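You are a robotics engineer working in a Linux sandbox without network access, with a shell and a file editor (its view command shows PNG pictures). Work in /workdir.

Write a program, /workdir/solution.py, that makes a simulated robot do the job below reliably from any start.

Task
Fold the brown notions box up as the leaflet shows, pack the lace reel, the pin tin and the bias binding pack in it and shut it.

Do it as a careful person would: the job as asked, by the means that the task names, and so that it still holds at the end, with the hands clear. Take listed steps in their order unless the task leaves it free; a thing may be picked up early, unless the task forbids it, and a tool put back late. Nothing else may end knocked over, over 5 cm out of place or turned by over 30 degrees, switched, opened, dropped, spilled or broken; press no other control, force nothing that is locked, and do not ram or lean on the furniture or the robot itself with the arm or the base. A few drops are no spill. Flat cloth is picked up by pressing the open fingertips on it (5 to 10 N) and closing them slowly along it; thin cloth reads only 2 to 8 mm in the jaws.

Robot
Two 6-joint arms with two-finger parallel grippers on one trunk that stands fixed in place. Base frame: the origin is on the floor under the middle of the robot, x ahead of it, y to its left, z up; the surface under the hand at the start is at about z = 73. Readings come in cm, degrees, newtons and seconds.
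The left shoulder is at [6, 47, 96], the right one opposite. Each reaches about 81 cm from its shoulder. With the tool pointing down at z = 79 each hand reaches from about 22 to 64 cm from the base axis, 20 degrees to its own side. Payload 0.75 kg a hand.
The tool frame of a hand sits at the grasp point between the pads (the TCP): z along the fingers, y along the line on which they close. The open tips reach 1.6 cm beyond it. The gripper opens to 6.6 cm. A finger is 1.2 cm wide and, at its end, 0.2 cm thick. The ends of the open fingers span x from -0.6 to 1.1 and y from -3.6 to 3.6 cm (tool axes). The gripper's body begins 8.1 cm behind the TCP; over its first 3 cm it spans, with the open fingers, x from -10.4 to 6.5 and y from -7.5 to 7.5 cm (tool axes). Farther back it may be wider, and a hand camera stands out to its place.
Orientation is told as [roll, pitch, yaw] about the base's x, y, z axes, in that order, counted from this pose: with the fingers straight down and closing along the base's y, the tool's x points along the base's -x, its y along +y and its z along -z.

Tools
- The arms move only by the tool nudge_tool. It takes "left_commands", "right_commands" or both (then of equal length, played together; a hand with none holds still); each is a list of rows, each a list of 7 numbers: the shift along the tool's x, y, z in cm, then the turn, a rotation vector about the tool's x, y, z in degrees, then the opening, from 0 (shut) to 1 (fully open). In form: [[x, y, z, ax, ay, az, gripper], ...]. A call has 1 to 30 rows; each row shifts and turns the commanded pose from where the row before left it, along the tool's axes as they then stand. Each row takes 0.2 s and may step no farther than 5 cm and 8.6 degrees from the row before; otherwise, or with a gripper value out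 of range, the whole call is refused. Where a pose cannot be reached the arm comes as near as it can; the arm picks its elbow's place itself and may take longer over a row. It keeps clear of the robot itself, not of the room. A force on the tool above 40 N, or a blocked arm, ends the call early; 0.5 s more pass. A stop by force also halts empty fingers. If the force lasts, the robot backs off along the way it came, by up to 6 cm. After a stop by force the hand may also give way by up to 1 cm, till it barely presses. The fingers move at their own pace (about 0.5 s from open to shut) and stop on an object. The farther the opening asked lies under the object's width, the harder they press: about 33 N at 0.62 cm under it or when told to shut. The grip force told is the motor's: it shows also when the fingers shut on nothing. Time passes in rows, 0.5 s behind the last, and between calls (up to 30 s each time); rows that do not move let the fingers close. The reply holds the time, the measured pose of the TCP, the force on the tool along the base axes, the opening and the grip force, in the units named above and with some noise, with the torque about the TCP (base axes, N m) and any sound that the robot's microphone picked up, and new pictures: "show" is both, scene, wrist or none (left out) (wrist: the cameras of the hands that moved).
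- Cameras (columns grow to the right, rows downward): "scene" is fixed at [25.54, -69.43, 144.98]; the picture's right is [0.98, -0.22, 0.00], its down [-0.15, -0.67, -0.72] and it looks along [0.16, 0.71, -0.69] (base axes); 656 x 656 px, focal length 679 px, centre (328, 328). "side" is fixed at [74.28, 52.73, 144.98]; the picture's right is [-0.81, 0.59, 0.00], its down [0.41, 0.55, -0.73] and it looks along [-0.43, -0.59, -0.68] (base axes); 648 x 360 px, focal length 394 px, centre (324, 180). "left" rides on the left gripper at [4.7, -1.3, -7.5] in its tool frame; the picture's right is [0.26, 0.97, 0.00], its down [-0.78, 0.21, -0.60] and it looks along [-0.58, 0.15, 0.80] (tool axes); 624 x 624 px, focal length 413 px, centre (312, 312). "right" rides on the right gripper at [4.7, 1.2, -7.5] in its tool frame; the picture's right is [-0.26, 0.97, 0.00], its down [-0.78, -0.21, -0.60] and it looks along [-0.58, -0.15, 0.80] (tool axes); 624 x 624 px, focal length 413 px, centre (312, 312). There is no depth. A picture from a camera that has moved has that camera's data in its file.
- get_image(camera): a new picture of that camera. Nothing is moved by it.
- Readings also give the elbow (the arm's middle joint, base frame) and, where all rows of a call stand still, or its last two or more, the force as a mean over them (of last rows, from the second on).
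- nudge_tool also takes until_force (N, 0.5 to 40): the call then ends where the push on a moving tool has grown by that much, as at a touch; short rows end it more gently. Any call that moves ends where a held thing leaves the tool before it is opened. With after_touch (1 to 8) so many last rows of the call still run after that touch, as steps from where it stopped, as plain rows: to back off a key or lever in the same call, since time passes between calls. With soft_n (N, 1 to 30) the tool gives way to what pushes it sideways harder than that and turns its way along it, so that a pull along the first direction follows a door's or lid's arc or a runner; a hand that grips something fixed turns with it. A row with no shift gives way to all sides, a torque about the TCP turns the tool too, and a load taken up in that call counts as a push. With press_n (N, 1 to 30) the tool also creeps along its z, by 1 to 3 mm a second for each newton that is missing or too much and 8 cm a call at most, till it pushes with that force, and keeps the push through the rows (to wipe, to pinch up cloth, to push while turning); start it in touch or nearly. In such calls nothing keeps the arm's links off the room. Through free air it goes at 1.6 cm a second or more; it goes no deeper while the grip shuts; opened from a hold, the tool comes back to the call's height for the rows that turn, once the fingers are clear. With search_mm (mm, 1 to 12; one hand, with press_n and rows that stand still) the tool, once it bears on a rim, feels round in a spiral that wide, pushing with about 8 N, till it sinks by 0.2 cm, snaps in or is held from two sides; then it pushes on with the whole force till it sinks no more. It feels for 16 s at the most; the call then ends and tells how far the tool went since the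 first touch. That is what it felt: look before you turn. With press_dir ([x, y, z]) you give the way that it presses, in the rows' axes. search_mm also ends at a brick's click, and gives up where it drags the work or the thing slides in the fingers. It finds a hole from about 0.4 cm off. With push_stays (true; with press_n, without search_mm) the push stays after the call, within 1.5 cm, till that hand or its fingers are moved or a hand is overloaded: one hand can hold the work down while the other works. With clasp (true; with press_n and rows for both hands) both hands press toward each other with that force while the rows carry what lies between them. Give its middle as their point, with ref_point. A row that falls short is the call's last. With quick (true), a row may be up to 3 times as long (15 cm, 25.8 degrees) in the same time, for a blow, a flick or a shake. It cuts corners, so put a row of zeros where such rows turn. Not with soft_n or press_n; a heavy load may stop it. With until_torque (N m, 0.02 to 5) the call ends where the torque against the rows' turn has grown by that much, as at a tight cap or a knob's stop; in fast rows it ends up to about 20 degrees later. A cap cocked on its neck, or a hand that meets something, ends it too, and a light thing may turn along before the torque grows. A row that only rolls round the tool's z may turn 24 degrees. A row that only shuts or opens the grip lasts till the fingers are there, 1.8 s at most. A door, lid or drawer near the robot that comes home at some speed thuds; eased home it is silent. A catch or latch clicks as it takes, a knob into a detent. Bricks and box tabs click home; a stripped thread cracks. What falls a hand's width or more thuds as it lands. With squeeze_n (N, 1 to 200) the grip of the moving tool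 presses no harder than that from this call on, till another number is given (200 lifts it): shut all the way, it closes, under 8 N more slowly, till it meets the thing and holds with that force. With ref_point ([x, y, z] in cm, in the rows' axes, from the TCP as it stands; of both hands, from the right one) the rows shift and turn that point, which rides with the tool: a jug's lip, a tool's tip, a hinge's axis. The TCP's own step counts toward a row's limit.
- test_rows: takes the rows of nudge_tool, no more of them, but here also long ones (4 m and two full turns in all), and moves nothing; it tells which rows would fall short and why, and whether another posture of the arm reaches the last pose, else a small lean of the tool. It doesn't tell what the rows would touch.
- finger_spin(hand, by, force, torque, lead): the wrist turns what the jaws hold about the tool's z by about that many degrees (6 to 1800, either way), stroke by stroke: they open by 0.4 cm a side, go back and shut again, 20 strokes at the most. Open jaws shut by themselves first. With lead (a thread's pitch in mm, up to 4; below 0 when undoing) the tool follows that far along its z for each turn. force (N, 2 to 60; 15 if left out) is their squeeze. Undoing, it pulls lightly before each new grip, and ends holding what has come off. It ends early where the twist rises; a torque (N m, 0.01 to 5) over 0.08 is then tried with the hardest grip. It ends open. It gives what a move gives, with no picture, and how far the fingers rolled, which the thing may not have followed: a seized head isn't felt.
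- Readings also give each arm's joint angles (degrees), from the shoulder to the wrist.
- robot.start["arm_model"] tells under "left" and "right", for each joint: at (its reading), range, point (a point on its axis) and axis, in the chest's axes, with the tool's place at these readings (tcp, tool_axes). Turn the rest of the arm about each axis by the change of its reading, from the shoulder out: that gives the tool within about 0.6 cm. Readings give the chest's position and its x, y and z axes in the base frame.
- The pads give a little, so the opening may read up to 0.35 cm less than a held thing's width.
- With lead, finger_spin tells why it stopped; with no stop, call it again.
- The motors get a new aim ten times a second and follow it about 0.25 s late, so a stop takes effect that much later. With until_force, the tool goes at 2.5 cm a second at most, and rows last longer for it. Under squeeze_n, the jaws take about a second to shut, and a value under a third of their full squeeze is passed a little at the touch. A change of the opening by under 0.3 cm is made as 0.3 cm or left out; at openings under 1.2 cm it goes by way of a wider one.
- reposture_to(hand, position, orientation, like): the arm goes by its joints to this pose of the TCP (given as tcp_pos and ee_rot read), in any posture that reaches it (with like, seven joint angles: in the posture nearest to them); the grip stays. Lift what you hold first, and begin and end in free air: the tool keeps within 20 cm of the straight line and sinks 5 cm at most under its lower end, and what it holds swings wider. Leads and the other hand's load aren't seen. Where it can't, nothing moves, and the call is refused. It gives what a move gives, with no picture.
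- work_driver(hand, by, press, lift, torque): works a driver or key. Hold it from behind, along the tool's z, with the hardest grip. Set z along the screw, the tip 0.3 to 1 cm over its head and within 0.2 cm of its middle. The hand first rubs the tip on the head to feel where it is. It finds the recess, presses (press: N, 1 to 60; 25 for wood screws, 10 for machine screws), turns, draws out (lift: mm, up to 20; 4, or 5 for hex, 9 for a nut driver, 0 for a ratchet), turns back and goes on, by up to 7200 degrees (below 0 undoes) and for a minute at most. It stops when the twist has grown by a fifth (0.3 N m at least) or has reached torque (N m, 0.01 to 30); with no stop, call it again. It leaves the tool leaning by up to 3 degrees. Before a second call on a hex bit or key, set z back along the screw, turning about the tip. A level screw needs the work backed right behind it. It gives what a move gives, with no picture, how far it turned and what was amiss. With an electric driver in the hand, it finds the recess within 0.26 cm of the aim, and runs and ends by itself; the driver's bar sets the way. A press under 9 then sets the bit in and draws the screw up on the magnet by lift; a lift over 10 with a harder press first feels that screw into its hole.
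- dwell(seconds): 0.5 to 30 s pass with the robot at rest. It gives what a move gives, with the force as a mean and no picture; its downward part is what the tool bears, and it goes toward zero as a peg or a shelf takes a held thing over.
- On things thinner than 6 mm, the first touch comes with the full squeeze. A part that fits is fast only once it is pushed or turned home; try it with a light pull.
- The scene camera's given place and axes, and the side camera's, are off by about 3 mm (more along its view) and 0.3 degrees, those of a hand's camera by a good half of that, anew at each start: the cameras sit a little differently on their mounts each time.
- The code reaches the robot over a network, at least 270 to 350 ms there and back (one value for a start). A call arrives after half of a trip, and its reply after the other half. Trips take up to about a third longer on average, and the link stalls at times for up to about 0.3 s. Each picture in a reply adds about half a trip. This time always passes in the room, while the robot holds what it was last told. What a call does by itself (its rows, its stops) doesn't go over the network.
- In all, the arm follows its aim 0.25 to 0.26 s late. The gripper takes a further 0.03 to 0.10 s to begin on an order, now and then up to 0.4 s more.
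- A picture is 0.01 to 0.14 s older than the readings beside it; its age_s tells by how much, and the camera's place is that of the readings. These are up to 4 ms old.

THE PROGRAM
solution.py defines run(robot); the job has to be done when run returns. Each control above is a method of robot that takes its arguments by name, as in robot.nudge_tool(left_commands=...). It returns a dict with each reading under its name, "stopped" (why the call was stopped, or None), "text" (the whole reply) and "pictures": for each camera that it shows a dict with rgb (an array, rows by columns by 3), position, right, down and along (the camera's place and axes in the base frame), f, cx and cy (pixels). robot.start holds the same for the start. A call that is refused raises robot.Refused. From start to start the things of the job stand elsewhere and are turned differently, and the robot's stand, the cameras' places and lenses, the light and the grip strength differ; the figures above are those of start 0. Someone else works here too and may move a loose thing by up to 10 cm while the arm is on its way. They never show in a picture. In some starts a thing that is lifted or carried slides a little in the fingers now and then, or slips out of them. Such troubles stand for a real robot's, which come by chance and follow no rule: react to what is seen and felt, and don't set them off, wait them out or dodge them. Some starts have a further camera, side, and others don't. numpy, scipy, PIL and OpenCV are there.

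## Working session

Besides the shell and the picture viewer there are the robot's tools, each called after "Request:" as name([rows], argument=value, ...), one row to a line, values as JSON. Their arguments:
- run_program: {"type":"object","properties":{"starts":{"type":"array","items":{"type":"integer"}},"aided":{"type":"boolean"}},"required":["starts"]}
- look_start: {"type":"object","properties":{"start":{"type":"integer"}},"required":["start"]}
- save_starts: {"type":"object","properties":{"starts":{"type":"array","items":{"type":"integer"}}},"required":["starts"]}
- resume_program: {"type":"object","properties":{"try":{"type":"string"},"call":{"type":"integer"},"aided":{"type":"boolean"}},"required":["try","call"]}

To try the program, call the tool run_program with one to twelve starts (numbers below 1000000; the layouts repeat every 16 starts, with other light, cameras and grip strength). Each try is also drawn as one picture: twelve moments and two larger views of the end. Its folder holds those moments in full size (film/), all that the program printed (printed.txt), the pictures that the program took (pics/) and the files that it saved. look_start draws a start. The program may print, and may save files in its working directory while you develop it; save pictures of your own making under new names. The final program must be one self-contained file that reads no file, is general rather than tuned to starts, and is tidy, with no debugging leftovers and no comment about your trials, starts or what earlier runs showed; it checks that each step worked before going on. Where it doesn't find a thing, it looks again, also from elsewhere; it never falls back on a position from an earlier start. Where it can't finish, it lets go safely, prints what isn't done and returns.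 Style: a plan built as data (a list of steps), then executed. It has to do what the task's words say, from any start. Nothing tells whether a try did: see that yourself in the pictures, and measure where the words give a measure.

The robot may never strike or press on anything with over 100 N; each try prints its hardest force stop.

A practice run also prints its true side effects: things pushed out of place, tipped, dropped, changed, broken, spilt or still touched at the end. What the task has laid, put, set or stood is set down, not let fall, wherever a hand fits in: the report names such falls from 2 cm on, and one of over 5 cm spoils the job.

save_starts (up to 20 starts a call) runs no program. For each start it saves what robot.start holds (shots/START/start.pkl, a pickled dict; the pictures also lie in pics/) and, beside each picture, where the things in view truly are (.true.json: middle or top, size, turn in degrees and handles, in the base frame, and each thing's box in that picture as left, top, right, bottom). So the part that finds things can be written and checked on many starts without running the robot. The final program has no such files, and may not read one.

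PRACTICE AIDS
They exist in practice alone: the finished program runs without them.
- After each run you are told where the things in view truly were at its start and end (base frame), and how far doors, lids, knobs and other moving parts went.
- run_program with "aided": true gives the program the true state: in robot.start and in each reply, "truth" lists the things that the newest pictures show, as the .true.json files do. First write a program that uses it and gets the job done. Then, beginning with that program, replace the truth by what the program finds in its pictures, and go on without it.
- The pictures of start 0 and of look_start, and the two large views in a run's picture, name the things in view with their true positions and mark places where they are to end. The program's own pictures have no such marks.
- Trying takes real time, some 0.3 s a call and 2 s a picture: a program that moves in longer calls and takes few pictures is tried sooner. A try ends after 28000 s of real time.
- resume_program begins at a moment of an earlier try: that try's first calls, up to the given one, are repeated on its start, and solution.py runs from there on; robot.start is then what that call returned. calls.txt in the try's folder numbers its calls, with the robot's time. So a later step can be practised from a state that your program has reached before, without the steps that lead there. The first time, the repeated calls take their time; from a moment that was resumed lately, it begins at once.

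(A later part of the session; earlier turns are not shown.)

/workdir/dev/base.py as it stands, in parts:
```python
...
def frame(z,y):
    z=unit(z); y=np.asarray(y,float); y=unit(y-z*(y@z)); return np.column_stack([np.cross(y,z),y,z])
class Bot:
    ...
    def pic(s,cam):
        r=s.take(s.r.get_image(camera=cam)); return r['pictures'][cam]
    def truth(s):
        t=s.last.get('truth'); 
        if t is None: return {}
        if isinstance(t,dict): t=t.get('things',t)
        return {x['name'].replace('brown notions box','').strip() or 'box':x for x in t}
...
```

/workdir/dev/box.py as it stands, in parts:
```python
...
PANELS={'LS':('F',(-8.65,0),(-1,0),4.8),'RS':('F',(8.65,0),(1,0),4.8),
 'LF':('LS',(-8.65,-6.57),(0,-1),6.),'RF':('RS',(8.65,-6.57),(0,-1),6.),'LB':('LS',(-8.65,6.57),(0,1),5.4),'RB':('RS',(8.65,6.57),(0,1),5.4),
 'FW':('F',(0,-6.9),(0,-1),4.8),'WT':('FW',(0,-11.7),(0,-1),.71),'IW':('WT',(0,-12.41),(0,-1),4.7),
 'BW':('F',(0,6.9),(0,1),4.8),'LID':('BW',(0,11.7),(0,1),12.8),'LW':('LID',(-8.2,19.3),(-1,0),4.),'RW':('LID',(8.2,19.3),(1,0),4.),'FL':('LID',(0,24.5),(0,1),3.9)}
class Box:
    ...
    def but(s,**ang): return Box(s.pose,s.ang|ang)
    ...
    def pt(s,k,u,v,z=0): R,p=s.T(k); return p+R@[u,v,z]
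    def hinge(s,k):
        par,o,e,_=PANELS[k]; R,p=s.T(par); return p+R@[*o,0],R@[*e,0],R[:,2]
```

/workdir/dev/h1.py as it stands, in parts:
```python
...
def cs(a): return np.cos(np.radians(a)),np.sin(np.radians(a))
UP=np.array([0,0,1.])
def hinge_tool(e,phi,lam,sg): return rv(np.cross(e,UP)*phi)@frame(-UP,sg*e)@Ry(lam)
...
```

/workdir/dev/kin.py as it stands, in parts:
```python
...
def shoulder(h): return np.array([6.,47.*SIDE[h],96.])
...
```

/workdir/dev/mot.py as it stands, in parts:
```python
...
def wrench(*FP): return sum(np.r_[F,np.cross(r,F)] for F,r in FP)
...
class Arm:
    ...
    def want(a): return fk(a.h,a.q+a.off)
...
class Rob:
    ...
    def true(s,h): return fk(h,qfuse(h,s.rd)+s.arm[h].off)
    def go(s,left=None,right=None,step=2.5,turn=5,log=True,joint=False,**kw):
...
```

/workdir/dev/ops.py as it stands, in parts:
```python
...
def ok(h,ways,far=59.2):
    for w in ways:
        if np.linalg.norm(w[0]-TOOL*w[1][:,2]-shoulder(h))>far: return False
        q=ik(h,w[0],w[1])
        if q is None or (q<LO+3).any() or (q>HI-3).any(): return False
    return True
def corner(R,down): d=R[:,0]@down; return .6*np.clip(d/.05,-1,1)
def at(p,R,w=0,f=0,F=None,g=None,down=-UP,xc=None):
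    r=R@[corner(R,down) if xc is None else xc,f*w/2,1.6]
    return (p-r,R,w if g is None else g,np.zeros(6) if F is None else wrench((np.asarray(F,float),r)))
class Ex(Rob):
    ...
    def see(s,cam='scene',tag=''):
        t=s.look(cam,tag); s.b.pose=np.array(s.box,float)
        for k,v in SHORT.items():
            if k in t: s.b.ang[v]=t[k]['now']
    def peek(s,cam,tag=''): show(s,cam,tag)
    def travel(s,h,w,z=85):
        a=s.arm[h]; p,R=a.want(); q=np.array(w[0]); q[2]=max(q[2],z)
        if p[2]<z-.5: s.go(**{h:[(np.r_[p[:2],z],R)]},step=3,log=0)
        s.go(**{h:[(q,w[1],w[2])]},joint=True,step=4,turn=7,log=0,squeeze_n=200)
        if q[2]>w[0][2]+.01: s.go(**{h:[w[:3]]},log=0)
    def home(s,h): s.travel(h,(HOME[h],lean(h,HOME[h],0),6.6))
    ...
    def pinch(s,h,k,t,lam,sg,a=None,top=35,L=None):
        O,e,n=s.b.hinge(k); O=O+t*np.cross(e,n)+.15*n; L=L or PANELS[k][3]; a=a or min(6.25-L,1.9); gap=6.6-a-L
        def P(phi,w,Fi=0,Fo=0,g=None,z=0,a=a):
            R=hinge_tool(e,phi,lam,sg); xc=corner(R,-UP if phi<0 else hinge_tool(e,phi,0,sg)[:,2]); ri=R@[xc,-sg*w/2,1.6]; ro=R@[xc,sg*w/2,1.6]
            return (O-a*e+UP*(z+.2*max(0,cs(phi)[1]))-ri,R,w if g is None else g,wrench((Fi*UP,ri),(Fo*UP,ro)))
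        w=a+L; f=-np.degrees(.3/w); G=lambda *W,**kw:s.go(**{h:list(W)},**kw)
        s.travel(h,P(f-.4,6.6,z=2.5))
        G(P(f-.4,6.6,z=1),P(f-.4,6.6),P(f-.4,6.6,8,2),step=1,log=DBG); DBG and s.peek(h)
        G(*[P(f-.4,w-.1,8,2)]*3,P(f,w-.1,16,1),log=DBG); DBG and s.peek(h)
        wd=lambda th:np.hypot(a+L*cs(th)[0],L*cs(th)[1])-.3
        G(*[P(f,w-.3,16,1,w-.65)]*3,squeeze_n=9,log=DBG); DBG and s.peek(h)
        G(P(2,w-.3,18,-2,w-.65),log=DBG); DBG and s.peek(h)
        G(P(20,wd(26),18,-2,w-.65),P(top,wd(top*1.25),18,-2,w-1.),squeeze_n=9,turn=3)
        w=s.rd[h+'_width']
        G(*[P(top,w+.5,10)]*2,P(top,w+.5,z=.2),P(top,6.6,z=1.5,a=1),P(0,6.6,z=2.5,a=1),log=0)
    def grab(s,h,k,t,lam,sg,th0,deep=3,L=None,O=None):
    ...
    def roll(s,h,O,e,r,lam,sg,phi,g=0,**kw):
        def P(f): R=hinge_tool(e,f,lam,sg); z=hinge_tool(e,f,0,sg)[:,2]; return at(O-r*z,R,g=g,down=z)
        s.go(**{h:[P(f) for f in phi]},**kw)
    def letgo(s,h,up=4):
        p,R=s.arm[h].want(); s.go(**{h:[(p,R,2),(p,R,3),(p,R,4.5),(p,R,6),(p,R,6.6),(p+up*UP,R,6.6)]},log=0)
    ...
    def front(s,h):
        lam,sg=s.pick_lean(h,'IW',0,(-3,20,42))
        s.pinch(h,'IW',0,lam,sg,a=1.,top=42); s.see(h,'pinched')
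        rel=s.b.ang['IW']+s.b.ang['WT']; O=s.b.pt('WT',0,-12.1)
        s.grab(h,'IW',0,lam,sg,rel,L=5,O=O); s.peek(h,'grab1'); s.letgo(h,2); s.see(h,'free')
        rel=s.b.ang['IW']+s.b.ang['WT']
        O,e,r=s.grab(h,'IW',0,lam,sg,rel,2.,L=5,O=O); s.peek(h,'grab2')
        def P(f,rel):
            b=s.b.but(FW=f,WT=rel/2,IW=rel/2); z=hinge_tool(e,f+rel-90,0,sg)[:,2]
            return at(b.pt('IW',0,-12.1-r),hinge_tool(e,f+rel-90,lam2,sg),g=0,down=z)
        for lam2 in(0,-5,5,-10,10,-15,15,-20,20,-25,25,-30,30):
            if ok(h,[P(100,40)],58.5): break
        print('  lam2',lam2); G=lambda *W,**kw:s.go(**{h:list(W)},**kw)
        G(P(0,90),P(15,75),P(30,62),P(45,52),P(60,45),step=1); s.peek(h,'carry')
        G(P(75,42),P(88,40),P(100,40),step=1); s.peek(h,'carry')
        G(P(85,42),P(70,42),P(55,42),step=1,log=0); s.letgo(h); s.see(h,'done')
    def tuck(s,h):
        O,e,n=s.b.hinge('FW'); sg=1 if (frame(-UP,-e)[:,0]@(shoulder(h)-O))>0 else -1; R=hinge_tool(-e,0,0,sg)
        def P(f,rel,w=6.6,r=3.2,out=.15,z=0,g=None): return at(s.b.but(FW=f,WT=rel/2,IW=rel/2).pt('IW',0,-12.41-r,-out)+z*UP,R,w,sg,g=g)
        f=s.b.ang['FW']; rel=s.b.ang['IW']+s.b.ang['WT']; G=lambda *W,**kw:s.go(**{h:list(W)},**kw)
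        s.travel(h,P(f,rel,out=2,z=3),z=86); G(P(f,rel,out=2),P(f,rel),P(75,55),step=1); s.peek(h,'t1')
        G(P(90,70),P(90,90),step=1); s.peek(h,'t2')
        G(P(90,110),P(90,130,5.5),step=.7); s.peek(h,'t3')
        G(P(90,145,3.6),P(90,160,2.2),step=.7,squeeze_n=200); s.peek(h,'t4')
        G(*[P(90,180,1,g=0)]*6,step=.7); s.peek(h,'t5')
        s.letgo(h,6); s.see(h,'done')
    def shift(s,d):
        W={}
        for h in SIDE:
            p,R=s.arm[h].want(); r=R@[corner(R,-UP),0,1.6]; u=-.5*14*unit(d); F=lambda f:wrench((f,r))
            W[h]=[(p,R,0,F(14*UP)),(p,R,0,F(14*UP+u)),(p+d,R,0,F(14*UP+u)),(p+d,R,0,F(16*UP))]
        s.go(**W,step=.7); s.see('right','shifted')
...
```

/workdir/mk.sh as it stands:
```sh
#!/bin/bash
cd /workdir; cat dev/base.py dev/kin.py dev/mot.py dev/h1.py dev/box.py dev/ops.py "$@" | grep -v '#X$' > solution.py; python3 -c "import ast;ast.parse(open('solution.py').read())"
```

Request:
resume_program(try="027_start9", call=137, aided=true)

```text
start 9: the program ran to its end; ended at 290 s after 16 calls; force stops 0; side effects: notions box lid is still touched; picture: runs/028_start9/film.png
truly, at the start (base frame, cm): brown notions box middle [44.6, -11.6, 73.1], turned 3.0 degrees; lace reel middle [44.2, 34.4, 73.9], turned -4.0 degrees; brown notions box inside top [44.6, -11.4, 73.3], turned 3.0 degrees; pin tin middle [34.6, -34.6, 73.9], turned 95.0 degrees; bias binding pack middle [32.8, 25.2, 73.8], turned -43.0 degrees; brown notions box left front ear middle [34.0, -21.6, 73.1], turned to -0.0 degrees (shut 90.0, open 0.0); brown notions box left side middle [33.5, -12.1, 73.1], turned to 0.0 degrees (shut 90.0, open 0.0); brown notions box front wall middle [45.0, -20.9, 73.1], turned to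 -0.0 degrees (shut 90.0, open 0.0); brown notions box wall top middle [45.1, -23.6, 73.1], turned to -0.0 degrees (shut 90.0, open 0.0); brown notions box inner wall middle [45.3, -26.3, 73.1], turned to 0.0 degrees (shut 90.0, open 0.0); brown notions box lid flap middle [43.4, 14.9, 73.1], turned to 0.0 degrees (shut 90.0, open 0.0); brown notions box left back ear middle [33.1, -2.8, 73.1], turned to 0.0 degrees (shut 90.0, open 0.0); brown notions box back wall middle [44.2, -2.3, 73.1], turned to -0.0 degrees (shut 90.0, open 0.0); brown notions box left lid wing middle [33.8, 6.4, 73.1], turned to 0.0 degrees (shut 90.0, open 0.0); brown notions box lid middle [43.8, 6.5, 73.1], turned to -0.0 degrees (shut 90.0, open 0.0); brown notions box right front ear middle [56.1, -20.6, 73.1], turned to -0.0 degrees (shut 90.0, open 0.0)
truly, at the end (base frame, cm): brown notions box middle [39.7, -8.3, 73.2], turned -2.0 degrees; lace reel middle [44.2, 34.4, 73.9], turned -4.0 degrees; pin tin middle [34.6, -34.6, 73.9], turned 95.0 degrees; bias binding pack middle [34.2, 37.0, 73.8], turned -43.0 degrees; brown notions box lid middle [40.2, 9.8, 73.1], turned to 0.0 degrees (shut 90.0, open 0.0); brown notions box inner wall middle [39.2, -23.1, 73.2], turned to 0.2 degrees (shut 90.0, open 0.0); brown notions box wall top middle [39.3, -20.4, 73.2], turned to 0.2 degrees (shut 90.0, open 0.0); brown notions box front wall middle [39.4, -17.6, 73.2], turned to -0.0 degrees (shut 90.0, open 0.0); brown notions box lid flap middle [40.5, 18.1, 73.1], turned to 0.1 degrees (shut 90.0, open 0.0); brown notions box left front ear middle [33.0, -15.2, 76.2], turned to 80.2 degrees (shut 90.0, open 0.0); brown notions box left lid wing middle [30.2, 10.4, 73.2], turned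 to 0.1 degrees (shut 90.0, open 0.0); brown notions box right front ear middle [46.0, -15.6, 76.2], turned to 79.3 degrees (shut 90.0, open 0.0); brown notions box right lid wing middle [50.2, 9.8, 73.2], turned to 0.1 degrees (shut 90.0, open 0.0); brown notions box back wall middle [40.0, 1.0, 73.2], turned to -0.0 degrees (shut 90.0, open 0.0); brown notions box left back ear middle [33.2, -1.1, 76.2], turned to 80.4 degrees (shut 90.0, open 0.0); brown notions box right back ear middle [46.6, -1.5, 76.2], turned to 80.4 degrees (shut 90.0, open 0.0)
truly, parts that move: brown notions box left front ear turns from 90 (shut) to 0 (open) degrees: -0 at the start, -0 to 80.4 on the way, 80.2 at the end; brown notions box left side turns from 90 (shut) to 0 (open) degrees: 0 at the start, 0 to 75.1 on the way, 75.1 at the end; brown notions box front wall turns from 90 (shut) to 0 (open) degrees: -0 at the start, -0 to 0.1 on the way, -0 at the end; brown notions box wall top turns from 90 (shut) to 0 (open) degrees: -0 at the start, -0.1 to 0.5 on the way, 0.2 at the end; brown notions box inner wall turns from 90 (shut) to 0 (open) degrees: 0 at the start, 0 to 0.2 on the way, 0.2 at the end; brown notions box lid flap turns from 90 (shut) to 0 (open) degrees: 0 at the start, 0 to 0.1 on the way, 0.1 at the end; brown notions box left back ear turns from 90 (shut) to 0 (open) degrees: 0 at the start, 0 to 80.6 on the way, 80.4 at the end; brown notions box back wall turns from 90 (shut) to 0 (open) degrees: -0 at the start, -0.3 to -0 on the way, -0 at the end
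    [2] [39.6, -8.3, 73.2] -2.0 0 LF=80 RF=79 LB=80 RB=80
#6 t=276 r e=[-0.25 -0.18  0.05] er=[-0.2  0.3 -0.1] F=[-6. -4. 25.] w=6.6 g=0.0
    [7] [39.6, -8.3, 73.2] -2.0 0 LF=80 RF=79 LB=80 RB=80
#8 t=278 r e=[-0.18 -0.92 -0.03] er=[-0.8  1.1 -0.1] F=[-13. -12.  34.] w=5.46 g=0.0
    [9] [39.6, -8.3, 73.2] -2.0 0 LF=80 RF=79 LB=80 RB=80
#10 t=280 r e=[-0.15 -0.82 -0.02] er=[-0.7  0.9  0.2] F=[-12. -11.  33.] w=5.04 g=0.0
    [11] [39.6, -8.3, 73.2] -2.0 0 LF=80 RF=79 LB=80 RB=80
#12 t=282 r e=[-0.14 -0.8  -0.04] er=[-0.8  0.9  0.3] F=[-11. -10.  29.] w=5.02 g=0.1
    [13] [39.6, -8.3, 73.2] -2.0 0 LF=80 RF=79 LB=80 RB=80
#14 t=286 r e=[-0.08 -0.71 -0.28] er=[-1.1  1.2 -0.1] F=[ -6. -10.  22.] w=4.45 g=0.1
    [16] [39.7, -8.3, 73.2] -2.0 0 LF=80 RF=79 LB=80 RB=80
```

```bash
cd /workdir && cat > dev/e15.py <<'E'
def seat(s,h,k,t,lam,sg,a,f,Fi=12):
    O,e,n=s.b.hinge(k); O=O+t*np.cross(e,n)+.15*n; L=PANELS[k][3]
    def P(phi,w,Fi=0,Fo=0,g=None,z=0,a=a):
        R=hinge_tool(e,phi,lam,sg); xc=corner(R,-UP); ri=R@[xc,-sg*w/2,1.6]; ro=R@[xc,sg*w/2,1.6]
        return (O-a*e+UP*z-ri,R,w if g is None else g,wrench((Fi*UP,ri),(Fo*UP,ro)))
    w=a+L; G=lambda *W,**kw:s.go(**{h:list(W)},log=0,**kw)
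    def T():
        p,R=s.true(h); W=s.rd[h+'_width']; xc=corner(R,-UP); i=p+R@[xc,-sg*W/2,1.6]-O; o=p+R@[xc,sg*W/2,1.6]-O
        return f"in({i@e:.2f},{i[2]:.2f}) out({o@e-L:.2f},{o[2]:.2f}) g={s.rd[h+'_gripper_force']} F={np.array(s.rd[h+'_ft_force']).round(0)}"
    s.travel(h,P(f,6.6,z=2),z=76)
    G(P(f,6.6,z=1),P(f,6.6),P(f,6.6,Fi),step=1); t1=T()
    G(*[P(f,w-.2,Fi,g=w-.8)]*5,squeeze_n=9); print(k,lam,f,t1,'|',T())
    G(P(f,w,z=0,g=w+.4),P(f,w,z=0,g=w+.4),P(f,6.6,z=2))
def run(robot):
    b=Ex(robot,9,[39.6,-8.3,-2],dict(LS=75,RS=74,LF=80,RF=80,LB=80,RB=80),['right'])
    b.see('right')
    for lam in(0,-15):
        for f in(-.5,-1,-1.5,-2,-2.5,-3): seat(b,'right','IW',0,lam,-1,1.1,f)
    b.see('right')
E
./mk.sh dev/e15.py
```

```text
(no output)
```

Request:
resume_program(try="027_start9", call=137, aided=true)

```text
start 9: the program ran to its end; ended at 355 s after 51 calls; force stops 0; side effects: notions box lid is still touched; picture: runs/029_start9/film.png
truly, at the start (base frame, cm): brown notions box middle [44.6, -11.6, 73.1], turned 3.0 degrees; lace reel middle [44.2, 34.4, 73.9], turned -4.0 degrees; brown notions box inside top [44.6, -11.4, 73.3], turned 3.0 degrees; pin tin middle [34.6, -34.6, 73.9], turned 95.0 degrees; bias binding pack middle [32.8, 25.2, 73.8], turned -43.0 degrees; brown notions box left front ear middle [34.0, -21.6, 73.1], turned to -0.0 degrees (shut 90.0, open 0.0); brown notions box left side middle [33.5, -12.1, 73.1], turned to 0.0 degrees (shut 90.0, open 0.0); brown notions box front wall middle [45.0, -20.9, 73.1], turned to -0.0 degrees (shut 90.0, open 0.0); brown notions box wall top middle [45.1, -23.6, 73.1], turned to -0.0 degrees (shut 90.0, open 0.0); brown notions box inner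 wall middle [45.3, -26.3, 73.1], turned to 0.0 degrees (shut 90.0, open 0.0); brown notions box lid flap middle [43.4, 14.9, 73.1], turned to 0.0 degrees (shut 90.0, open 0.0); brown notions box left back ear middle [33.1, -2.8, 73.1], turned to 0.0 degrees (shut 90.0, open 0.0); brown notions box back wall middle [44.2, -2.3, 73.1], turned to -0.0 degrees (shut 90.0, open 0.0); brown notions box left lid wing middle [33.8, 6.4, 73.1], turned to 0.0 degrees (shut 90.0, open 0.0); brown notions box lid middle [43.8, 6.5, 73.1], turned to -0.0 degrees (shut 90.0, open 0.0); brown notions box right front ear middle [56.1, -20.6, 73.1], turned to -0.0 degrees (shut 90.0, open 0.0)
truly, at the end (base frame, cm): brown notions box middle [39.6, -8.3, 73.2], turned -2.0 degrees; lace reel middle [44.2, 34.4, 73.9], turned -4.0 degrees; pin tin middle [34.6, -34.6, 73.9], turned 95.0 degrees; bias binding pack middle [34.2, 37.0, 73.8], turned -43.0 degrees; brown notions box lid middle [40.2, 9.8, 73.1], turned to 0.0 degrees (shut 90.0, open 0.0); brown notions box inner wall middle [39.2, -23.1, 73.2], turned to 0.4 degrees (shut 90.0, open 0.0); brown notions box wall top middle [39.2, -20.4, 73.2], turned to 1.1 degrees (shut 90.0, open 0.0); brown notions box front wall middle [39.3, -17.7, 73.2], turned to -0.0 degrees (shut 90.0, open 0.0); brown notions box lid flap middle [40.5, 18.1, 73.1], turned to 0.1 degrees (shut 90.0, open 0.0); brown notions box left front ear middle [32.9, -15.2, 76.2], turned to 80.2 degrees (shut 90.0, open 0.0); brown notions box left lid wing middle [30.2, 10.4, 73.2], turned to 0.1 degrees (shut 90.0, open 0.0); brown notions box right front ear middle [45.9, -15.7, 76.2], turned to 79.3 degrees (shut 90.0, open 0.0); brown notions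 box right lid wing middle [50.2, 9.7, 73.2], turned to 0.1 degrees (shut 90.0, open 0.0); brown notions box back wall middle [39.9, 1.0, 73.1], turned to -0.0 degrees (shut 90.0, open 0.0); brown notions box left back ear middle [33.2, -1.1, 76.2], turned to 80.3 degrees (shut 90.0, open 0.0); brown notions box right back ear middle [46.6, -1.5, 76.2], turned to 80.4 degrees (shut 90.0, open 0.0)
truly, parts that move: brown notions box left front ear turns from 90 (shut) to 0 (open) degrees: -0 at the start, -0 to 80.2 on the way, 80.2 at the end; brown notions box left side turns from 90 (shut) to 0 (open) degrees: 0 at the start, 0 to 0 on the way, 0 at the end; brown notions box front wall turns from 90 (shut) to 0 (open) degrees: -0 at the start, -0.1 to -0 on the way, -0 at the end; brown notions box wall top turns from 90 (shut) to 0 (open) degrees: -0 at the start, -0.1 to 1.1 on the way, 1.1 at the end; brown notions box inner wall turns from 90 (shut) to 0 (open) degrees: 0 at the start, 0 to 0.4 on the way, 0.4 at the end; brown notions box lid flap turns from 90 (shut) to 0 (open) degrees: 0 at the start, 0 to 0.1 on the way, 0.1 at the end; brown notions box left back ear turns from 90 (shut) to 0 (open) degrees: 0 at the start, 0 to 80.4 on the way, 80.3 at the end; brown notions box back wall turns from 90 (shut) to 0 (open) degrees: -0 at the start, -0 to -0 on the way, -0 at the end
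    [2] [39.6, -8.3, 73.2] -2.0 0 LF=80 RF=79 LB=80 RB=80
IW 0 -0.5 in(-1.17,-0.05) out(0.71,-0.13) g=0.1 F=[-5. -4. 16.] | in(-1.17,-0.03) out(-0.10,-0.07) g=7.9 F=[-2. -2. 16.]
IW 0 -1 in(-1.03,-0.03) out(0.85,-0.14) g=0.0 F=[-2. -2. 20.] | in(-1.03,-0.06) out(-0.09,-0.12) g=8.3 F=[-8. -7. 23.]
IW 0 -1.5 in(-1.02,-0.04) out(0.86,-0.23) g=0.0 F=[-4. -2. 23.] | in(-1.03,-0.06) out(-0.11,-0.19) g=8.3 F=[-8. -8. 22.]
IW 0 -2 in(-0.98,-0.04) out(0.90,-0.26) g=0.1 F=[-4. -3. 21.] | in(-0.95,-0.03) out(-0.09,-0.22) g=7.2 F=[-7. -6. 21.]
IW 0 -2.5 in(-0.99,-0.03) out(0.89,-0.31) g=0.2 F=[-2. -1. 20.] | in(-0.98,-0.05) out(-0.09,-0.27) g=6.5 F=[-7. -6. 20.]
IW 0 -3 in(-0.89,-0.01) out(0.98,-0.31) g=0.1 F=[-2. -0. 20.] | in(-0.76,-0.06) out(-0.08,-0.30) g=7.9 F=[-2. -3. 23.]
IW -15 -0.5 in(-1.03,0.01) out(0.77,-0.03) g=0.0 F=[-3. -2. 22.] | in(-1.04,0.01) out(-0.05,-0.02) g=8.5 F=[-2. -2. 22.]
IW -15 -1 in(-0.89,-0.01) out(0.96,-0.10) g=0.0 F=[-5. -3. 24.] | in(-0.91,0.01) out(-0.07,-0.04) g=7.8 F=[-9. -8. 24.]
IW -15 -1.5 in(-1.06,0.01) out(0.79,-0.15) g=0.0 F=[-7. -5. 23.] | in(-1.08,0.01) out(-0.07,-0.11) g=8.5 F=[-6. -6. 25.]
IW -15 -2 in(-0.96,-0.00) out(0.89,-0.22) g=0.0 F=[-8. -7. 23.] | in(-0.95,-0.01) out(-0.04,-0.16) g=8.8 F=[-9. -8. 25.]
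IW -15 -2.5 in(-1.15,0.04) out(0.74,-0.24) g=0.0 F=[-4. -1. 22.] | in(-1.10,-0.00) out(-0.03,-0.23) g=8.2 F=[-4. -3. 22.]
IW -15 -3 in(-0.97,0.04) out(0.92,-0.26) g=0.4 F=[-6. -2. 28.] | in(-0.93,0.00) out(-0.05,-0.24) g=8.3 F=[-8. -7. 24.]
    [51] [39.6, -8.3, 73.2] -2.0 0 LF=80 RF=79 LB=80 RB=80 WT=1
```

```bash
cd /workdir && python3 - <<'E'
s=open('dev/ops.py').read()
i=s.index("        w=a+L; f=-np.degrees(.3/w)"); j=s.index("        w=s.rd[h+'_width']\n")
s=s[:i]+'''        w=a+L; f=-1.8; G=lambda *W,**kw:s.go(**{h:list(W)},**kw)
        s.travel(h,P(f,6.6,z=2.5))
        G(P(f,6.6,z=1),P(f,6.6),P(f,6.6,12),step=1,log=0)
        G(*[P(f,w-.2,13,g=w-1)]*5,squeeze_n=9)
        if s.rd[h+'_gripper_force']<4: raise RuntimeError('not seated')
        w=s.rd[h+'_width']+.1; a=w-L
        wd=lambda th:np.hypot(a+L*cs(th)[0],L*cs(th)[1])-.1
        G(P(f,w,15,0,w-1,a=a),P(2,w,17,-2,w-1,a=a),P(20,wd(26),17,-2,w-1,a=a),P(top,wd(top*1.25),17,-2,w-1.3,a=a),turn=3)
'''+s[j:]
s=s.replace("G(*[P(top,w+.5,10)]*2,P(top,w+.5,z=.2),","G(*[P(top,w+.5,10,a=a)]*2,P(top,w+.5,z=.2,a=a),")
s=s.replace("s.pinch(h,'IW',0,lam,sg,a=1.,top=42)","s.pinch(h,'IW',0,lam,sg,a=1.1,top=42)")
open('dev/ops.py','w').write(s)
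E
cat > dev/e14.py <<'E'
def run(robot):
    b=Ex(robot,9,[39.6,-8.3,-2],dict(LS=75,RS=74,LF=80,RF=80,LB=80,RB=80),['right'])
    b.see('right'); b.front('right'); b.see()
    if b.b.ang['FW']>30: b.tuck('right'); b.home('right'); b.see()
E
./mk.sh dev/e14.py
```

```text
(no output)
```

Request:
resume_program(try="027_start9", call=137, aided=true)

```text
start 9: the program ran to its end; ended at 325 s after 32 calls; force stops 0; side effects: notions box lid is still touched; picture: runs/030_start9/film.png
truly, at the start (base frame, cm): brown notions box middle [44.6, -11.6, 73.1], turned 3.0 degrees; lace reel middle [44.2, 34.4, 73.9], turned -4.0 degrees; brown notions box inside top [44.6, -11.4, 73.3], turned 3.0 degrees; pin tin middle [34.6, -34.6, 73.9], turned 95.0 degrees; bias binding pack middle [32.8, 25.2, 73.8], turned -43.0 degrees; brown notions box left front ear middle [34.0, -21.6, 73.1], turned to -0.0 degrees (shut 90.0, open 0.0); brown notions box left side middle [33.5, -12.1, 73.1], turned to 0.0 degrees (shut 90.0, open 0.0); brown notions box front wall middle [45.0, -20.9, 73.1], turned to -0.0 degrees (shut 90.0, open 0.0); brown notions box wall top middle [45.1, -23.6, 73.1], turned to -0.0 degrees (shut 90.0, open 0.0); brown notions box inner wall middle [45.3, -26.3, 73.1], turned to 0.0 degrees (shut 90.0, open 0.0); brown notions box lid flap middle [43.4, 14.9, 73.1], turned to 0.0 degrees (shut 90.0, open 0.0); brown notions box left back ear middle [33.1, -2.8, 73.1], turned to 0.0 degrees (shut 90.0, open 0.0); brown notions box back wall middle [44.2, -2.3, 73.1], turned to -0.0 degrees (shut 90.0, open 0.0); brown notions box left lid wing middle [33.8, 6.4, 73.1], turned to 0.0 degrees (shut 90.0, open 0.0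); brown notions box lid middle [43.8, 6.5, 73.1], turned to -0.0 degrees (shut 90.0, open 0.0); brown notions box right front ear middle [56.1, -20.6, 73.1], turned to -0.0 degrees (shut 90.0, open 0.0)
truly, at the end (base frame, cm): brown notions box middle [39.6, -8.3, 73.2], turned -2.0 degrees; lace reel middle [44.2, 34.4, 73.9], turned -4.0 degrees; brown notions box inside top [39.6, -8.2, 73.3], turned -2.0 degrees; pin tin middle [34.6, -34.6, 73.9], turned 95.0 degrees; bias binding pack middle [34.2, 37.0, 73.8], turned -43.0 degrees; brown notions box lid middle [40.2, 9.8, 73.1], turned to 0.0 degrees (shut 90.0, open 0.0); brown notions box lid flap middle [40.5, 18.1, 73.1], turned to 0.1 degrees (shut 90.0, open 0.0); brown notions box left lid wing middle [30.2, 10.4, 73.2], turned to 0.1 degrees (shut 90.0, open 0.0); brown notions box right lid wing middle [50.2, 9.7, 73.2], turned to 0.1 degrees (shut 90.0, open 0.0); brown notions box back wall middle [39.9, 1.0, 73.1], turned to -0.0 degrees (shut 90.0, open 0.0); brown notions box left front ear middle [32.9, -15.2, 76.2], turned to 80.2 degrees (shut 90.0, open 0.0); brown notions box right front ear middle [45.9, -15.7, 76.2], turned to 79.3 degrees (shut 90.0, open 0.0); brown notions box left back ear middle [33.1, -1.1, 76.2], turned to 80.4 degrees (shut 90.0, open 0.0); brown notions box right back ear middle [46.6, -1.5, 76.2], turned to 80.4 degrees (shut 90.0, open 0.0); brown notions box front wall middle [39.3, -17.7, 73.2], turned to 0.0 degrees (shut 90.0, open 0.0); brown notions box wall top middle [39.2, -20.4, 73.2], turned to 0.4 degrees (shut 90.0, open 0.0)
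truly, parts that move: brown notions box left front ear turns from 90 (shut) to 0 (open) degrees: -0 at the start, -0 to 80.2 on the way, 80.2 at the end; brown notions box left side turns from 90 (shut) to 0 (open) degrees: 0 at the start, 0 to 74.9 on the way, 74.9 at the end; brown notions box front wall turns from 90 (shut) to 0 (open) degrees: -0 at the start, -0 to -0 on the way, 0 at the end; brown notions box wall top turns from 90 (shut) to 0 (open) degrees: -0 at the start, -0.1 to 0.4 on the way, 0.4 at the end; brown notions box inner wall turns from 90 (shut) to 0 (open) degrees: 0 at the start, -0.1 to 0.1 on the way, -0.1 at the end; brown notions box lid flap turns from 90 (shut) to 0 (open) degrees: 0 at the start, 0 to 0.1 on the way, 0.1 at the end; brown notions box left back ear turns from 90 (shut) to 0 (open) degrees: 0 at the start, 0 to 80.4 on the way, 80.4 at the end; brown notions box back wall turns from 90 (shut) to 0 (open) degrees: -0 at the start, -0 to -0 on the way, -0 at the end
    [2] [39.6, -8.3, 73.2] -2.0 0 LF=80 RF=79 LB=80 RB=80
  lean IW right 0 -1
#7 t=278 r e=[-0.11 -0.08 -0.03] er=[-0.3  0.4 -0. ] F=[-4. -4. 21.] w=5.62 g=7.6
#8 t=282 r e=[-0.09  0.3  -0.38] er=[ 0.2 -0.2  0.2] F=[-1. -1. 13.] w=4.34 g=0.1
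   pinched [10] [39.6, -8.3, 73.2] -2.0 0 LF=80 RF=79 LB=80 RB=80
#15 t=296 r e=[-0.12  0.12 -0.12] er=[-0.1  0.1 -0.3] F=[-7. -5.  2.] w=0.0 g=23.7
   grab1 [16] [39.6, -8.3, 73.2] -2.0 0 LF=80 RF=79 LB=80 RB=80
   free [18] [39.6, -8.3, 73.2] -2.0 0 LF=80 RF=79 LB=80 RB=80
#23 t=310 r e=[-0.18  0.06 -0.15] er=[ 0.   0.1 -0.3] F=[-7. -5.  1.] w=0.0 g=23.2
   grab2 [24] [39.6, -8.3, 73.2] -2.0 0 LF=80 RF=79 LB=80 RB=80
  lam2 -25
#25 t=314 r e=[-0.17 -0.07 -0.18] er=[ 0.   0.2 -0.2] F=[-4. -7.  2.] w=0.0 g=22.7
   carry [26] [39.6, -8.3, 73.2] -2.0 0 LF=80 RF=79 LB=80 RB=80
#27 t=317 r e=[-0.26  0.02 -0.15] er=[ 0.1  0.3 -0.1] F=[ -7. -15.   4.] w=0.0 g=23.1
   carry [28] [39.6, -8.3, 73.2] -2.0 0 LS=75 RS=74 LF=80 RF=79 LB=80 RB=80
   done [31] [39.6, -8.3, 73.2] -2.0 0 LF=80 RF=79 LB=80 RB=80
    [32] [39.6, -8.3, 73.2] -2.0 0 LF=80 RF=79 LB=80 RB=80
```

```bash
cd /workdir && cat > dev/e15.py <<'E'
def seat(s,h,k,t,lam,sg,a,f,sq,Fl,Fi=17):
    O,e,n=s.b.hinge(k); O=O+t*np.cross(e,n)+.15*n; L=PANELS[k][3]
    def P(phi,w,Fi=0,Fo=0,g=None,z=0,Fl=0):
        R=hinge_tool(e,phi,lam,sg); xc=corner(R,-UP); ri=R@[xc,-sg*w/2,1.6]; ro=R@[xc,sg*w/2,1.6]
        return (O-a*e+UP*z-ri,R,w if g is None else g,wrench((Fi*UP,ri),(Fo*UP+Fl*e,ro)))
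    w=a+L; G=lambda *W,**kw:s.go(**{h:list(W)},log=0,**kw)
    def T():
        p,R=s.true(h); W=s.rd[h+'_width']; xc=corner(R,-UP); i=p+R@[xc,-sg*W/2,1.6]-O; o=p+R@[xc,sg*W/2,1.6]-O
        return f"in({i@e:.2f},{i[2]:.2f}) out({o@e-L:.2f},{o[2]:.2f}) g={s.rd[h+'_gripper_force']} Fz={s.rd[h+'_ft_force'][2]:.0f}"
    s.travel(h,P(f,6.6,z=2),z=76)
    G(P(f,6.6,z=1),P(f,6.6),P(f,6.6,12),step=1)
    G(*[P(f,w-.2,Fi,g=w-1,Fl=Fl)]*5,squeeze_n=sq); t1=T()
    G(P(1,w-.2,Fi,-3,g=w-1,Fl=Fl),P(3,w-.2,Fi,-3,g=w-1,Fl=Fl)); print(f,sq,Fl,t1,'|',T(),end=' ')
    s.pic(h); tr=s.truth(); print([tr[x]['now'] for x in('wall top','inner wall') if x in tr])
    G(P(0,w,8,g=w+.4),P(0,w,z=0,g=w+.4),P(0,6.6,z=2))
def run(robot):
    b=Ex(robot,9,[39.6,-8.3,-2],dict(LS=75,RS=74,LF=80,RF=80,LB=80,RB=80),['right'])
    b.see('right')
    for f,sq,Fl in((-2.6,9,0),(-1.8,12,0),(-2.6,12,0),(-1.8,16,0),(-2.6,16,0),(-2.6,12,6),(-2.6,16,6),(-2.6,22,6)): seat(b,'right','IW',0,0,-1,1.1,f,sq,Fl)
    b.see('right')
E
./mk.sh dev/e15.py
```

```text
(no output)
```

Request:
resume_program(try="027_start9", call=137, aided=true)

```text
start 9: the program ran to its end; ended at 342 s after 51 calls; force stops 0; side effects: notions box lid is still touched; picture: runs/031_start9/film.png
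truly, at the start (base frame, cm): brown notions box middle [44.6, -11.6, 73.1], turned 3.0 degrees; lace reel middle [44.2, 34.4, 73.9], turned -4.0 degrees; brown notions box inside top [44.6, -11.4, 73.3], turned 3.0 degrees; pin tin middle [34.6, -34.6, 73.9], turned 95.0 degrees; bias binding pack middle [32.8, 25.2, 73.8], turned -43.0 degrees; brown notions box left front ear middle [34.0, -21.6, 73.1], turned to -0.0 degrees (shut 90.0, open 0.0); brown notions box left side middle [33.5, -12.1, 73.1], turned to 0.0 degrees (shut 90.0, open 0.0); brown notions box front wall middle [45.0, -20.9, 73.1], turned to -0.0 degrees (shut 90.0, open 0.0); brown notions box wall top middle [45.1, -23.6, 73.1], turned to -0.0 degrees (shut 90.0, open 0.0); brown notions box inner wall middle [45.3, -26.3, 73.1], turned to 0.0 degrees (shut 90.0, open 0.0); brown notions box lid flap middle [43.4, 14.9, 73.1], turned to 0.0 degrees (shut 90.0, open 0.0); brown notions box left back ear middle [33.1, -2.8, 73.1], turned to 0.0 degrees (shut 90.0, open 0.0); brown notions box back wall middle [44.2, -2.3, 73.1], turned to -0.0 degrees (shut 90.0, open 0.0); brown notions box left lid wing middle [33.8, 6.4, 73.1], turned to 0.0 degrees (shut 90.0, open 0.0); brown notions box lid middle [43.8, 6.5, 73.1], turned to -0.0 degrees (shut 90.0, open 0.0); brown notions box right front ear middle [56.1, -20.6, 73.1], turned to -0.0 degrees (shut 90.0, open 0.0)
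truly, at the end (base frame, cm): brown notions box middle [39.6, -8.3, 73.2], turned -2.0 degrees; lace reel middle [44.2, 34.4, 73.9], turned -4.0 degrees; pin tin middle [34.6, -34.6, 73.9], turned 95.0 degrees; bias binding pack middle [34.2, 37.0, 73.8], turned -43.0 degrees; brown notions box lid middle [40.2, 9.8, 73.1], turned to 0.0 degrees (shut 90.0, open 0.0); brown notions box inner wall middle [39.2, -23.1, 73.3], turned to 0.8 degrees (shut 90.0, open 0.0); brown notions box wall top middle [39.2, -20.4, 73.2], turned to 1.4 degrees (shut 90.0, open 0.0); brown notions box front wall middle [39.3, -17.7, 73.2], turned to -0.0 degrees (shut 90.0, open 0.0); brown notions box lid flap middle [40.5, 18.1, 73.1], turned to 0.1 degrees (shut 90.0, open 0.0); brown notions box left front ear middle [32.9, -15.2, 76.2], turned to 80.2 degrees (shut 90.0, open 0.0); brown notions box left lid wing middle [30.2, 10.4, 73.2], turned to 0.1 degrees (shut 90.0, open 0.0); brown notions box right front ear middle [45.9, -15.7, 76.2], turned to 79.3 degrees (shut 90.0, open 0.0); brown notions box right lid wing middle [50.2, 9.7, 73.2], turned to 0.1 degrees (shut 90.0, open 0.0); brown notions box back wall middle [39.9, 1.0, 73.1], turned to -0.0 degrees (shut 90.0, open 0.0); brown notions box left back ear middle [33.2, -1.1, 76.2], turned to 80.3 degrees (shut 90.0, open 0.0); brown notions box right back ear middle [46.6, -1.5, 76.2], turned to 80.4 degrees (shut 90.0, open 0.0)
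truly, parts that move: brown notions box left front ear turns from 90 (shut) to 0 (open) degrees: -0 at the start, -0 to 80.2 on the way, 80.2 at the end; brown notions box left side turns from 90 (shut) to 0 (open) degrees: 0 at the start, 0 to 0 on the way, 0 at the end; brown notions box front wall turns from 90 (shut) to 0 (open) degrees: -0 at the start, -0.1 to -0 on the way, -0 at the end; brown notions box wall top turns from 90 (shut) to 0 (open) degrees: -0 at the start, -0.1 to 4.7 on the way, 1.4 at the end; brown notions box inner wall turns from 90 (shut) to 0 (open) degrees: 0 at the start, 0 to 4.5 on the way, 0.8 at the end; brown notions box lid flap turns from 90 (shut) to 0 (open) degrees: 0 at the start, 0 to 0.1 on the way, 0.1 at the end; brown notions box left back ear turns from 90 (shut) to 0 (open) degrees: 0 at the start, 0 to 80.4 on the way, 80.3 at the end; brown notions box back wall turns from 90 (shut) to 0 (open) degrees: -0 at the start, -0 to -0 on the way, -0 at the end
    [2] [39.6, -8.3, 73.2] -2.0 0 LF=80 RF=79 LB=80 RB=80
-2.6 9 0 in(-1.03,-0.04) out(-0.09,-0.28) g=5.0 Fz=23 | in(-1.01,-0.03) out(-0.10,0.28) g=8.4 Fz=23 [3.8, 3.4]
-1.8 12 0 in(-0.93,-0.05) out(-0.12,-0.19) g=11.8 Fz=28 | in(-0.93,-0.05) out(-0.15,0.27) g=11.1 Fz=23 [4.3, 3.9]
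-2.6 12 0 in(-0.73,-0.05) out(-0.11,-0.28) g=11.2 Fz=26 | in(-0.76,-0.05) out(-0.13,0.21) g=10.8 Fz=23 [4.4, 3.9]
-1.8 16 0 in(-1.02,-0.04) out(-0.10,-0.20) g=14.1 Fz=26 | in(-1.01,-0.06) out(-0.13,0.24) g=14.4 Fz=24 [4.3, 3.9]
-2.6 16 0 in(-0.93,-0.06) out(-0.12,-0.30) g=13.9 Fz=28 | in(-0.92,-0.04) out(-0.12,0.28) g=14.8 Fz=26 [4.7, 4.4]
-2.6 12 6 in(-0.94,-0.05) out(-0.10,-0.29) g=10.0 Fz=27 | in(-0.93,-0.06) out(-0.10,0.26) g=11.2 Fz=24 [4.7, 4.3]
-2.6 16 6 in(-0.79,-0.04) out(-0.08,-0.26) g=14.0 Fz=29 | in(-0.79,-0.05) out(-0.11,0.25) g=17.7 Fz=24 [4.5, 4.3]
-2.6 22 6 in(-0.88,-0.06) out(-0.07,-0.27) g=20.4 Fz=28 | in(-0.88,-0.05) out(-0.13,0.27) g=19.5 Fz=25 [4.6, 4.5]
    [51] [39.6, -8.3, 73.2] -2.0 0 LF=80 RF=79 LB=80 RB=80 WT=1 IW=1
```

```bash
cd /workdir && python3 - <<'E'
s=open('dev/ops.py').read()
s=s.replace("w=a+L; f=-1.8;","w=a+L; f=-2.2;").replace("G(*[P(f,w-.2,13,g=w-1)]*5,squeeze_n=9)","G(*[P(f,w-.2,13,g=w-1)]*3,*[P(f,w-.2,16,g=w-1)]*2,squeeze_n=14)")
s=s.replace("G(P(f,w,15,0,w-1,a=a),P(2,w,17,-2,w-1,a=a),","G(P(0,w,17,-3,w-1,a=a),P(2,w,17,-3,w-1,a=a),")
s=s.replace("        rel=s.b.ang['IW']+s.b.ang['WT']; O=","        assert s.b.ang['IW']>3\n        rel=s.b.ang['IW']+s.b.ang['WT']; O=")
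open('dev/ops.py','w').write(s)
E
./mk.sh dev/e14.py
```

```text
(no output)
```

Request:
resume_program(try="027_start9", call=137, aided=true)

```text
start 9: the program ran to its end; ended at 341 s after 45 calls; force stops 2, the hardest at 42 N; side effects: none; picture: runs/032_start9/film.png
truly, at the start (base frame, cm): brown notions box middle [44.6, -11.6, 73.1], turned 3.0 degrees; lace reel middle [44.2, 34.4, 73.9], turned -4.0 degrees; brown notions box inside top [44.6, -11.4, 73.3], turned 3.0 degrees; pin tin middle [34.6, -34.6, 73.9], turned 95.0 degrees; bias binding pack middle [32.8, 25.2, 73.8], turned -43.0 degrees; brown notions box left front ear middle [34.0, -21.6, 73.1], turned to -0.0 degrees (shut 90.0, open 0.0); brown notions box left side middle [33.5, -12.1, 73.1], turned to 0.0 degrees (shut 90.0, open 0.0); brown notions box front wall middle [45.0, -20.9, 73.1], turned to -0.0 degrees (shut 90.0, open 0.0); brown notions box wall top middle [45.1, -23.6, 73.1], turned to -0.0 degrees (shut 90.0, open 0.0); brown notions box inner wall middle [45.3, -26.3, 73.1], turned to 0.0 degrees (shut 90.0, open 0.0); brown notions box lid flap middle [43.4, 14.9, 73.1], turned to 0.0 degrees (shut 90.0, open 0.0); brown notions box left back ear middle [33.1, -2.8, 73.1], turned to 0.0 degrees (shut 90.0, open 0.0); brown notions box back wall middle [44.2, -2.3, 73.1], turned to -0.0 degrees (shut 90.0, open 0.0); brown notions box left lid wing middle [33.8, 6.4, 73.1], turned to 0.0 degrees (shut 90.0, open 0.0); brown notions box lid middle [43.8, 6.5, 73.1], turned to -0.0 degrees (shut 90.0, open 0.0); brown notions box right front ear middle [56.1, -20.6, 73.1], turned to -0.0 degrees (shut 90.0, open 0.0)
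truly, at the end (base frame, cm): brown notions box middle [40.5, -9.9, 73.2], turned -1.0 degrees; lace reel middle [44.2, 34.4, 73.9], turned -4.0 degrees; pin tin middle [34.6, -34.6, 73.9], turned 95.0 degrees; bias binding pack middle [34.2, 37.0, 73.8], turned -43.0 degrees; brown notions box lid middle [40.8, 8.3, 73.1], turned to 0.0 degrees (shut 90.0, open 0.0); brown notions box lid flap middle [41.0, 16.6, 73.2], turned to 0.1 degrees (shut 90.0, open 0.0); brown notions box left lid wing middle [30.8, 8.8, 73.2], turned to 0.1 degrees (shut 90.0, open 0.0); brown notions box right lid wing middle [50.8, 8.3, 73.2], turned to 0.1 degrees (shut 90.0, open 0.0); brown notions box back wall middle [40.6, -0.5, 73.2], turned to -0.0 degrees (shut 90.0, open 0.0); brown notions box left back ear middle [33.9, -2.7, 76.1], turned to 79.9 degrees (shut 90.0, open 0.0); brown notions box right back ear middle [47.3, -3.0, 76.2], turned to 80.0 degrees (shut 90.0, open 0.0); brown notions box left side middle [31.2, -9.7, 75.5], turned to 75.1 degrees (shut 90.0, open 0.0); brown notions box right side middle [49.7, -10.1, 75.5], turned to 74.7 degrees (shut 90.0, open 0.0); brown notions box inner wall middle [40.3, -19.5, 79.8], turned to 49.3 degrees (shut 90.0, open 0.0); brown notions box wall top middle [40.2, -19.9, 77.3], turned to 1.7 degrees (shut 90.0, open 0.0); brown notions box left front ear middle [33.8, -16.8, 76.2], turned to 80.5 degrees (shut 90.0, open 0.0)
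truly, parts that move: brown notions box left front ear turns from 90 (shut) to 0 (open) degrees: -0 at the start, -0 to 122.9 on the way, 80.5 at the end; brown notions box left side turns from 90 (shut) to 0 (open) degrees: 0 at the start, 0 to 80.8 on the way, 75.1 at the end; brown notions box front wall turns from 90 (shut) to 0 (open) degrees: -0 at the start, -0.1 to 98.3 on the way, 52.9 at the end; brown notions box wall top turns from 90 (shut) to 0 (open) degrees: -0 at the start, -0.1 to 12.8 on the way, 1.7 at the end; brown notions box inner wall turns from 90 (shut) to 0 (open) degrees: 0 at the start, 0 to 84.7 on the way, 49.3 at the end; brown notions box lid flap turns from 90 (shut) to 0 (open) degrees: 0 at the start, 0 to 0.1 on the way, 0.1 at the end; brown notions box left back ear turns from 90 (shut) to 0 (open) degrees: 0 at the start, 0 to 80.4 on the way, 79.9 at the end; brown notions box back wall turns from 90 (shut) to 0 (open) degrees: -0 at the start, -0.1 to 2.1 on the way, -0 at the end
    [2] [39.6, -8.3, 73.2] -2.0 0 LF=80 RF=79 LB=80 RB=80
  lean IW right 0 -1
#7 t=278 r e=[-0.28 -0.18 -0.03] er=[-0.3  0.8  0.7] F=[-7. -5. 28.] w=5.38 g=11.3
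#8 t=283 r e=[-0.22 -0.23 -0.19] er=[-0.2  0.3 -0.2] F=[-4. -6. 20.] w=4.73 g=12.8
   pinched [10] [39.6, -8.3, 73.2] -2.0 0 LF=80 RF=79 LB=80 RB=80 IW=17
#13 t=292 r e=[-0.1  -0.3  -0.08] er=[-0.2  0.4 -0.2] F=[-9. -7.  5.] w=0.18 g=30.2
   grab1 [14] [39.7, -8.3, 73.2] -2.0 0 LF=80 RF=79 LB=80 RB=80 FW=5 WT=12 IW=73
   free [16] [39.7, -8.3, 73.2] -2.0 0 LF=80 RF=79 LB=80 RB=80 WT=1 IW=38
#19 t=303 r e=[-0.09 -0.33  0.  ] er=[-0.3  0.4 -0.1] F=[-9. -9.  4.] w=0.18 g=30.3
   grab2 [20] [39.7, -8.3, 73.2] -2.0 0 LF=80 RF=79 LB=80 RB=80 FW=3 WT=10 IW=78
  lam2 -20
#21 t=306 r e=[ 0.05 -0.97 -0.27] er=[-0.8  0.9  0.1] F=[ -8. -11.   2.] w=0.18 g=29.6
   carry [22] [40.1, -8.3, 73.4] -1.0 2 LS=75 LF=80 RF=79 LB=80 FW=49 WT=5 IW=50 BW=2
#23 t=309 r e=[-0.02 -0.38 -0.03] er=[-0.7  1.  -0.4] F=[-11. -18.   5.] w=0.21 g=30.4
   carry [24] [40.1, -8.3, 73.2] -1.0 0 LS=71 RS=71 LF=123 RF=122 FW=98 WT=4 IW=39
   done [27] [40.1, -8.3, 73.2] -1.0 0 LF=80 RF=80 LB=80 RB=80 FW=49 WT=1 IW=39
    [28] [40.1, -8.3, 73.2] -1.0 0 LF=80 RF=80 LB=80 FW=49 WT=1 IW=39
#31 t=322 r e=[-0.02 -0.25 -0.09] er=[-0.2  0.2 -0.2] F=[-7. -7.  1.] w=6.58 g=0.1
   t1 [32] [40.1, -8.3, 73.2] -1.0 0 LF=84 RF=85 LB=80 FW=77 WT=3 IW=52
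#33 t=325 r e=[ 0.05 -0.12  0.85] er=[ 0.1 -0.1  0.5] F=[-13. -13.  18.] w=6.45 g=0.0
   t2 [34] [40.1, -8.3, 73.1] -1.0 0 LS=73 LF=110 RF=110 FW=96 WT=11 IW=59
   TXT ['stopped in row 4 (right hand): the force on the tool passed its limit at 42 N (the readings are from after the stop); the commanded pose is now the measured one']
#35 t=327 r e=[0. 0. 0.] er=[0. 0. 0.] F=[-2. -3.  3.] w=5.46 g=0.0
   t3 [36] [40.2, -8.3, 73.1] -1.0 0 LS=75 LF=112 RF=112 FW=96 WT=11 IW=64
   TXT ['stopped in row 6 (right hand): the force on the tool passed its limit at 40 N (the readings are from after the stop); the commanded pose is now the measured one']
#37 t=330 r e=[0. 0. 0.] er=[0. 0. 0.] F=[-1. -1.  3.] w=2.24 g=1.5
   t4 [38] [40.6, -8.3, 73.1] 0.0 0 LS=77 LF=112 RF=112 FW=95 WT=12 IW=70
#39 t=334 r e=[0.62 2.8  3.63] er=[ 4.4 -3.7  1.3] F=[ 1.  7. 26.] w=0.0 g=22.3
   t5 [40] [40.6, -8.3, 73.1] 0.0 0 LS=81 LF=107 RF=107 FW=93 WT=10 IW=85
   done [42] [40.5, -10.0, 73.2] -1.0 0 LS=75 LF=81 RF=80 FW=62 WT=2 IW=53
    [45] [40.5, -9.9, 73.2] -1.0 0 LS=75 RS=75 LB=80 RB=80 WT=2 IW=49
```

```bash
cd /workdir && sed -n 152,160p runs/032_start9/calls.txt; python3 - <<'E'
s=open('dev/ops.py').read()
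s=s.replace('''        def P(f,rel):
            b=s.b.but(FW=f''','''        s.roll(h,O,e,r,lam,sg,np.linspace(0,54,6),squeeze_n=200); s.peek(h,'over')
        def P(f,rel):
            b=s.b.but(FW=f''')
i=s.index("        for lam2 in(0,-5"); j=s.index("    def shift(")
s=s[:i]+'''        for lam2 in(0,-5,5,-10,10,-15,15,-20,20,-25,25,-30,30):
            if ok(h,[P(90,50)],58.5): break
        print('  lam2',lam2); G=lambda *W,**kw:s.go(**{h:list(W)},**kw)
        G(P(5,125),P(15,105),P(30,85),P(45,70),P(60,60),step=1); s.peek(h,'carry')
        G(P(75,54),P(90,50),step=1); s.peek(h,'carry')
        G(P(75,58),P(60,68),P(50,75),step=1,log=0); s.letgo(h); s.see(h,'done')
    def tuck(s,h):
        O,e,n=s.b.hinge('FW'); sg=1 if (frame(-UP,-e)[:,0]@(shoulder(h)-O))>0 else -1
        def P(f,rel,tilt,m=0,r=3,out=.15,z=0,g=None):
            b=s.b.but(FW=f,WT=rel/2,IW=rel/2); A=b.pt('IW',0,-12.41-r,-out); C=b.pt('FW',0,-11.7,-.15); R=hinge_tool(-e,-tilt,0,sg); w=(A-C)@R[:,1]*sg+m
            return at(A+z*UP,R,w,sg,g=g,xc=0)
        f=s.b.ang['FW']; rel=s.b.ang['IW']+s.b.ang['WT']; G=lambda *W,**kw:s.go(**{h:list(W)},**kw)
        s.travel(h,P(f,rel,-35,1,out=2),z=86); G(P(f,rel,-35,1),P(60,92,-35,.6),P(75,97,-32,.2),step=1); s.peek(h,'t1')
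        G(P(86,102,-25),step=.7); s.peek(h,'t2')
        G(P(88,115,-15),P(88,130,-6),step=.7); s.peek(h,'t3')
        G(P(89,140,-2),P(89,150,0),P(89,160,0),step=.5,squeeze_n=200); s.peek(h,'t4')
        G(*[P(90,180,0,g=0)]*6,step=.7); s.peek(h,'t5')
        p,R=s.arm[h].want(); G(*[(p,R,3)]*3,(p+5*UP,R,3),log=0); s.see(h,'done')
'''+s[j:]
open('dev/ops.py','w').write(s)
E
./mk.sh dev/e14.py
```

```text
152 296.6 s nudge_tool
153 296.9 s get_image
154 298.1 s nudge_tool
155 299.4 s nudge_tool
156 302.6 s nudge_tool
157 302.9 s get_image
158 306.3 s nudge_tool
159 306.6 s get_image
160 309.4 s nudge_tool
```

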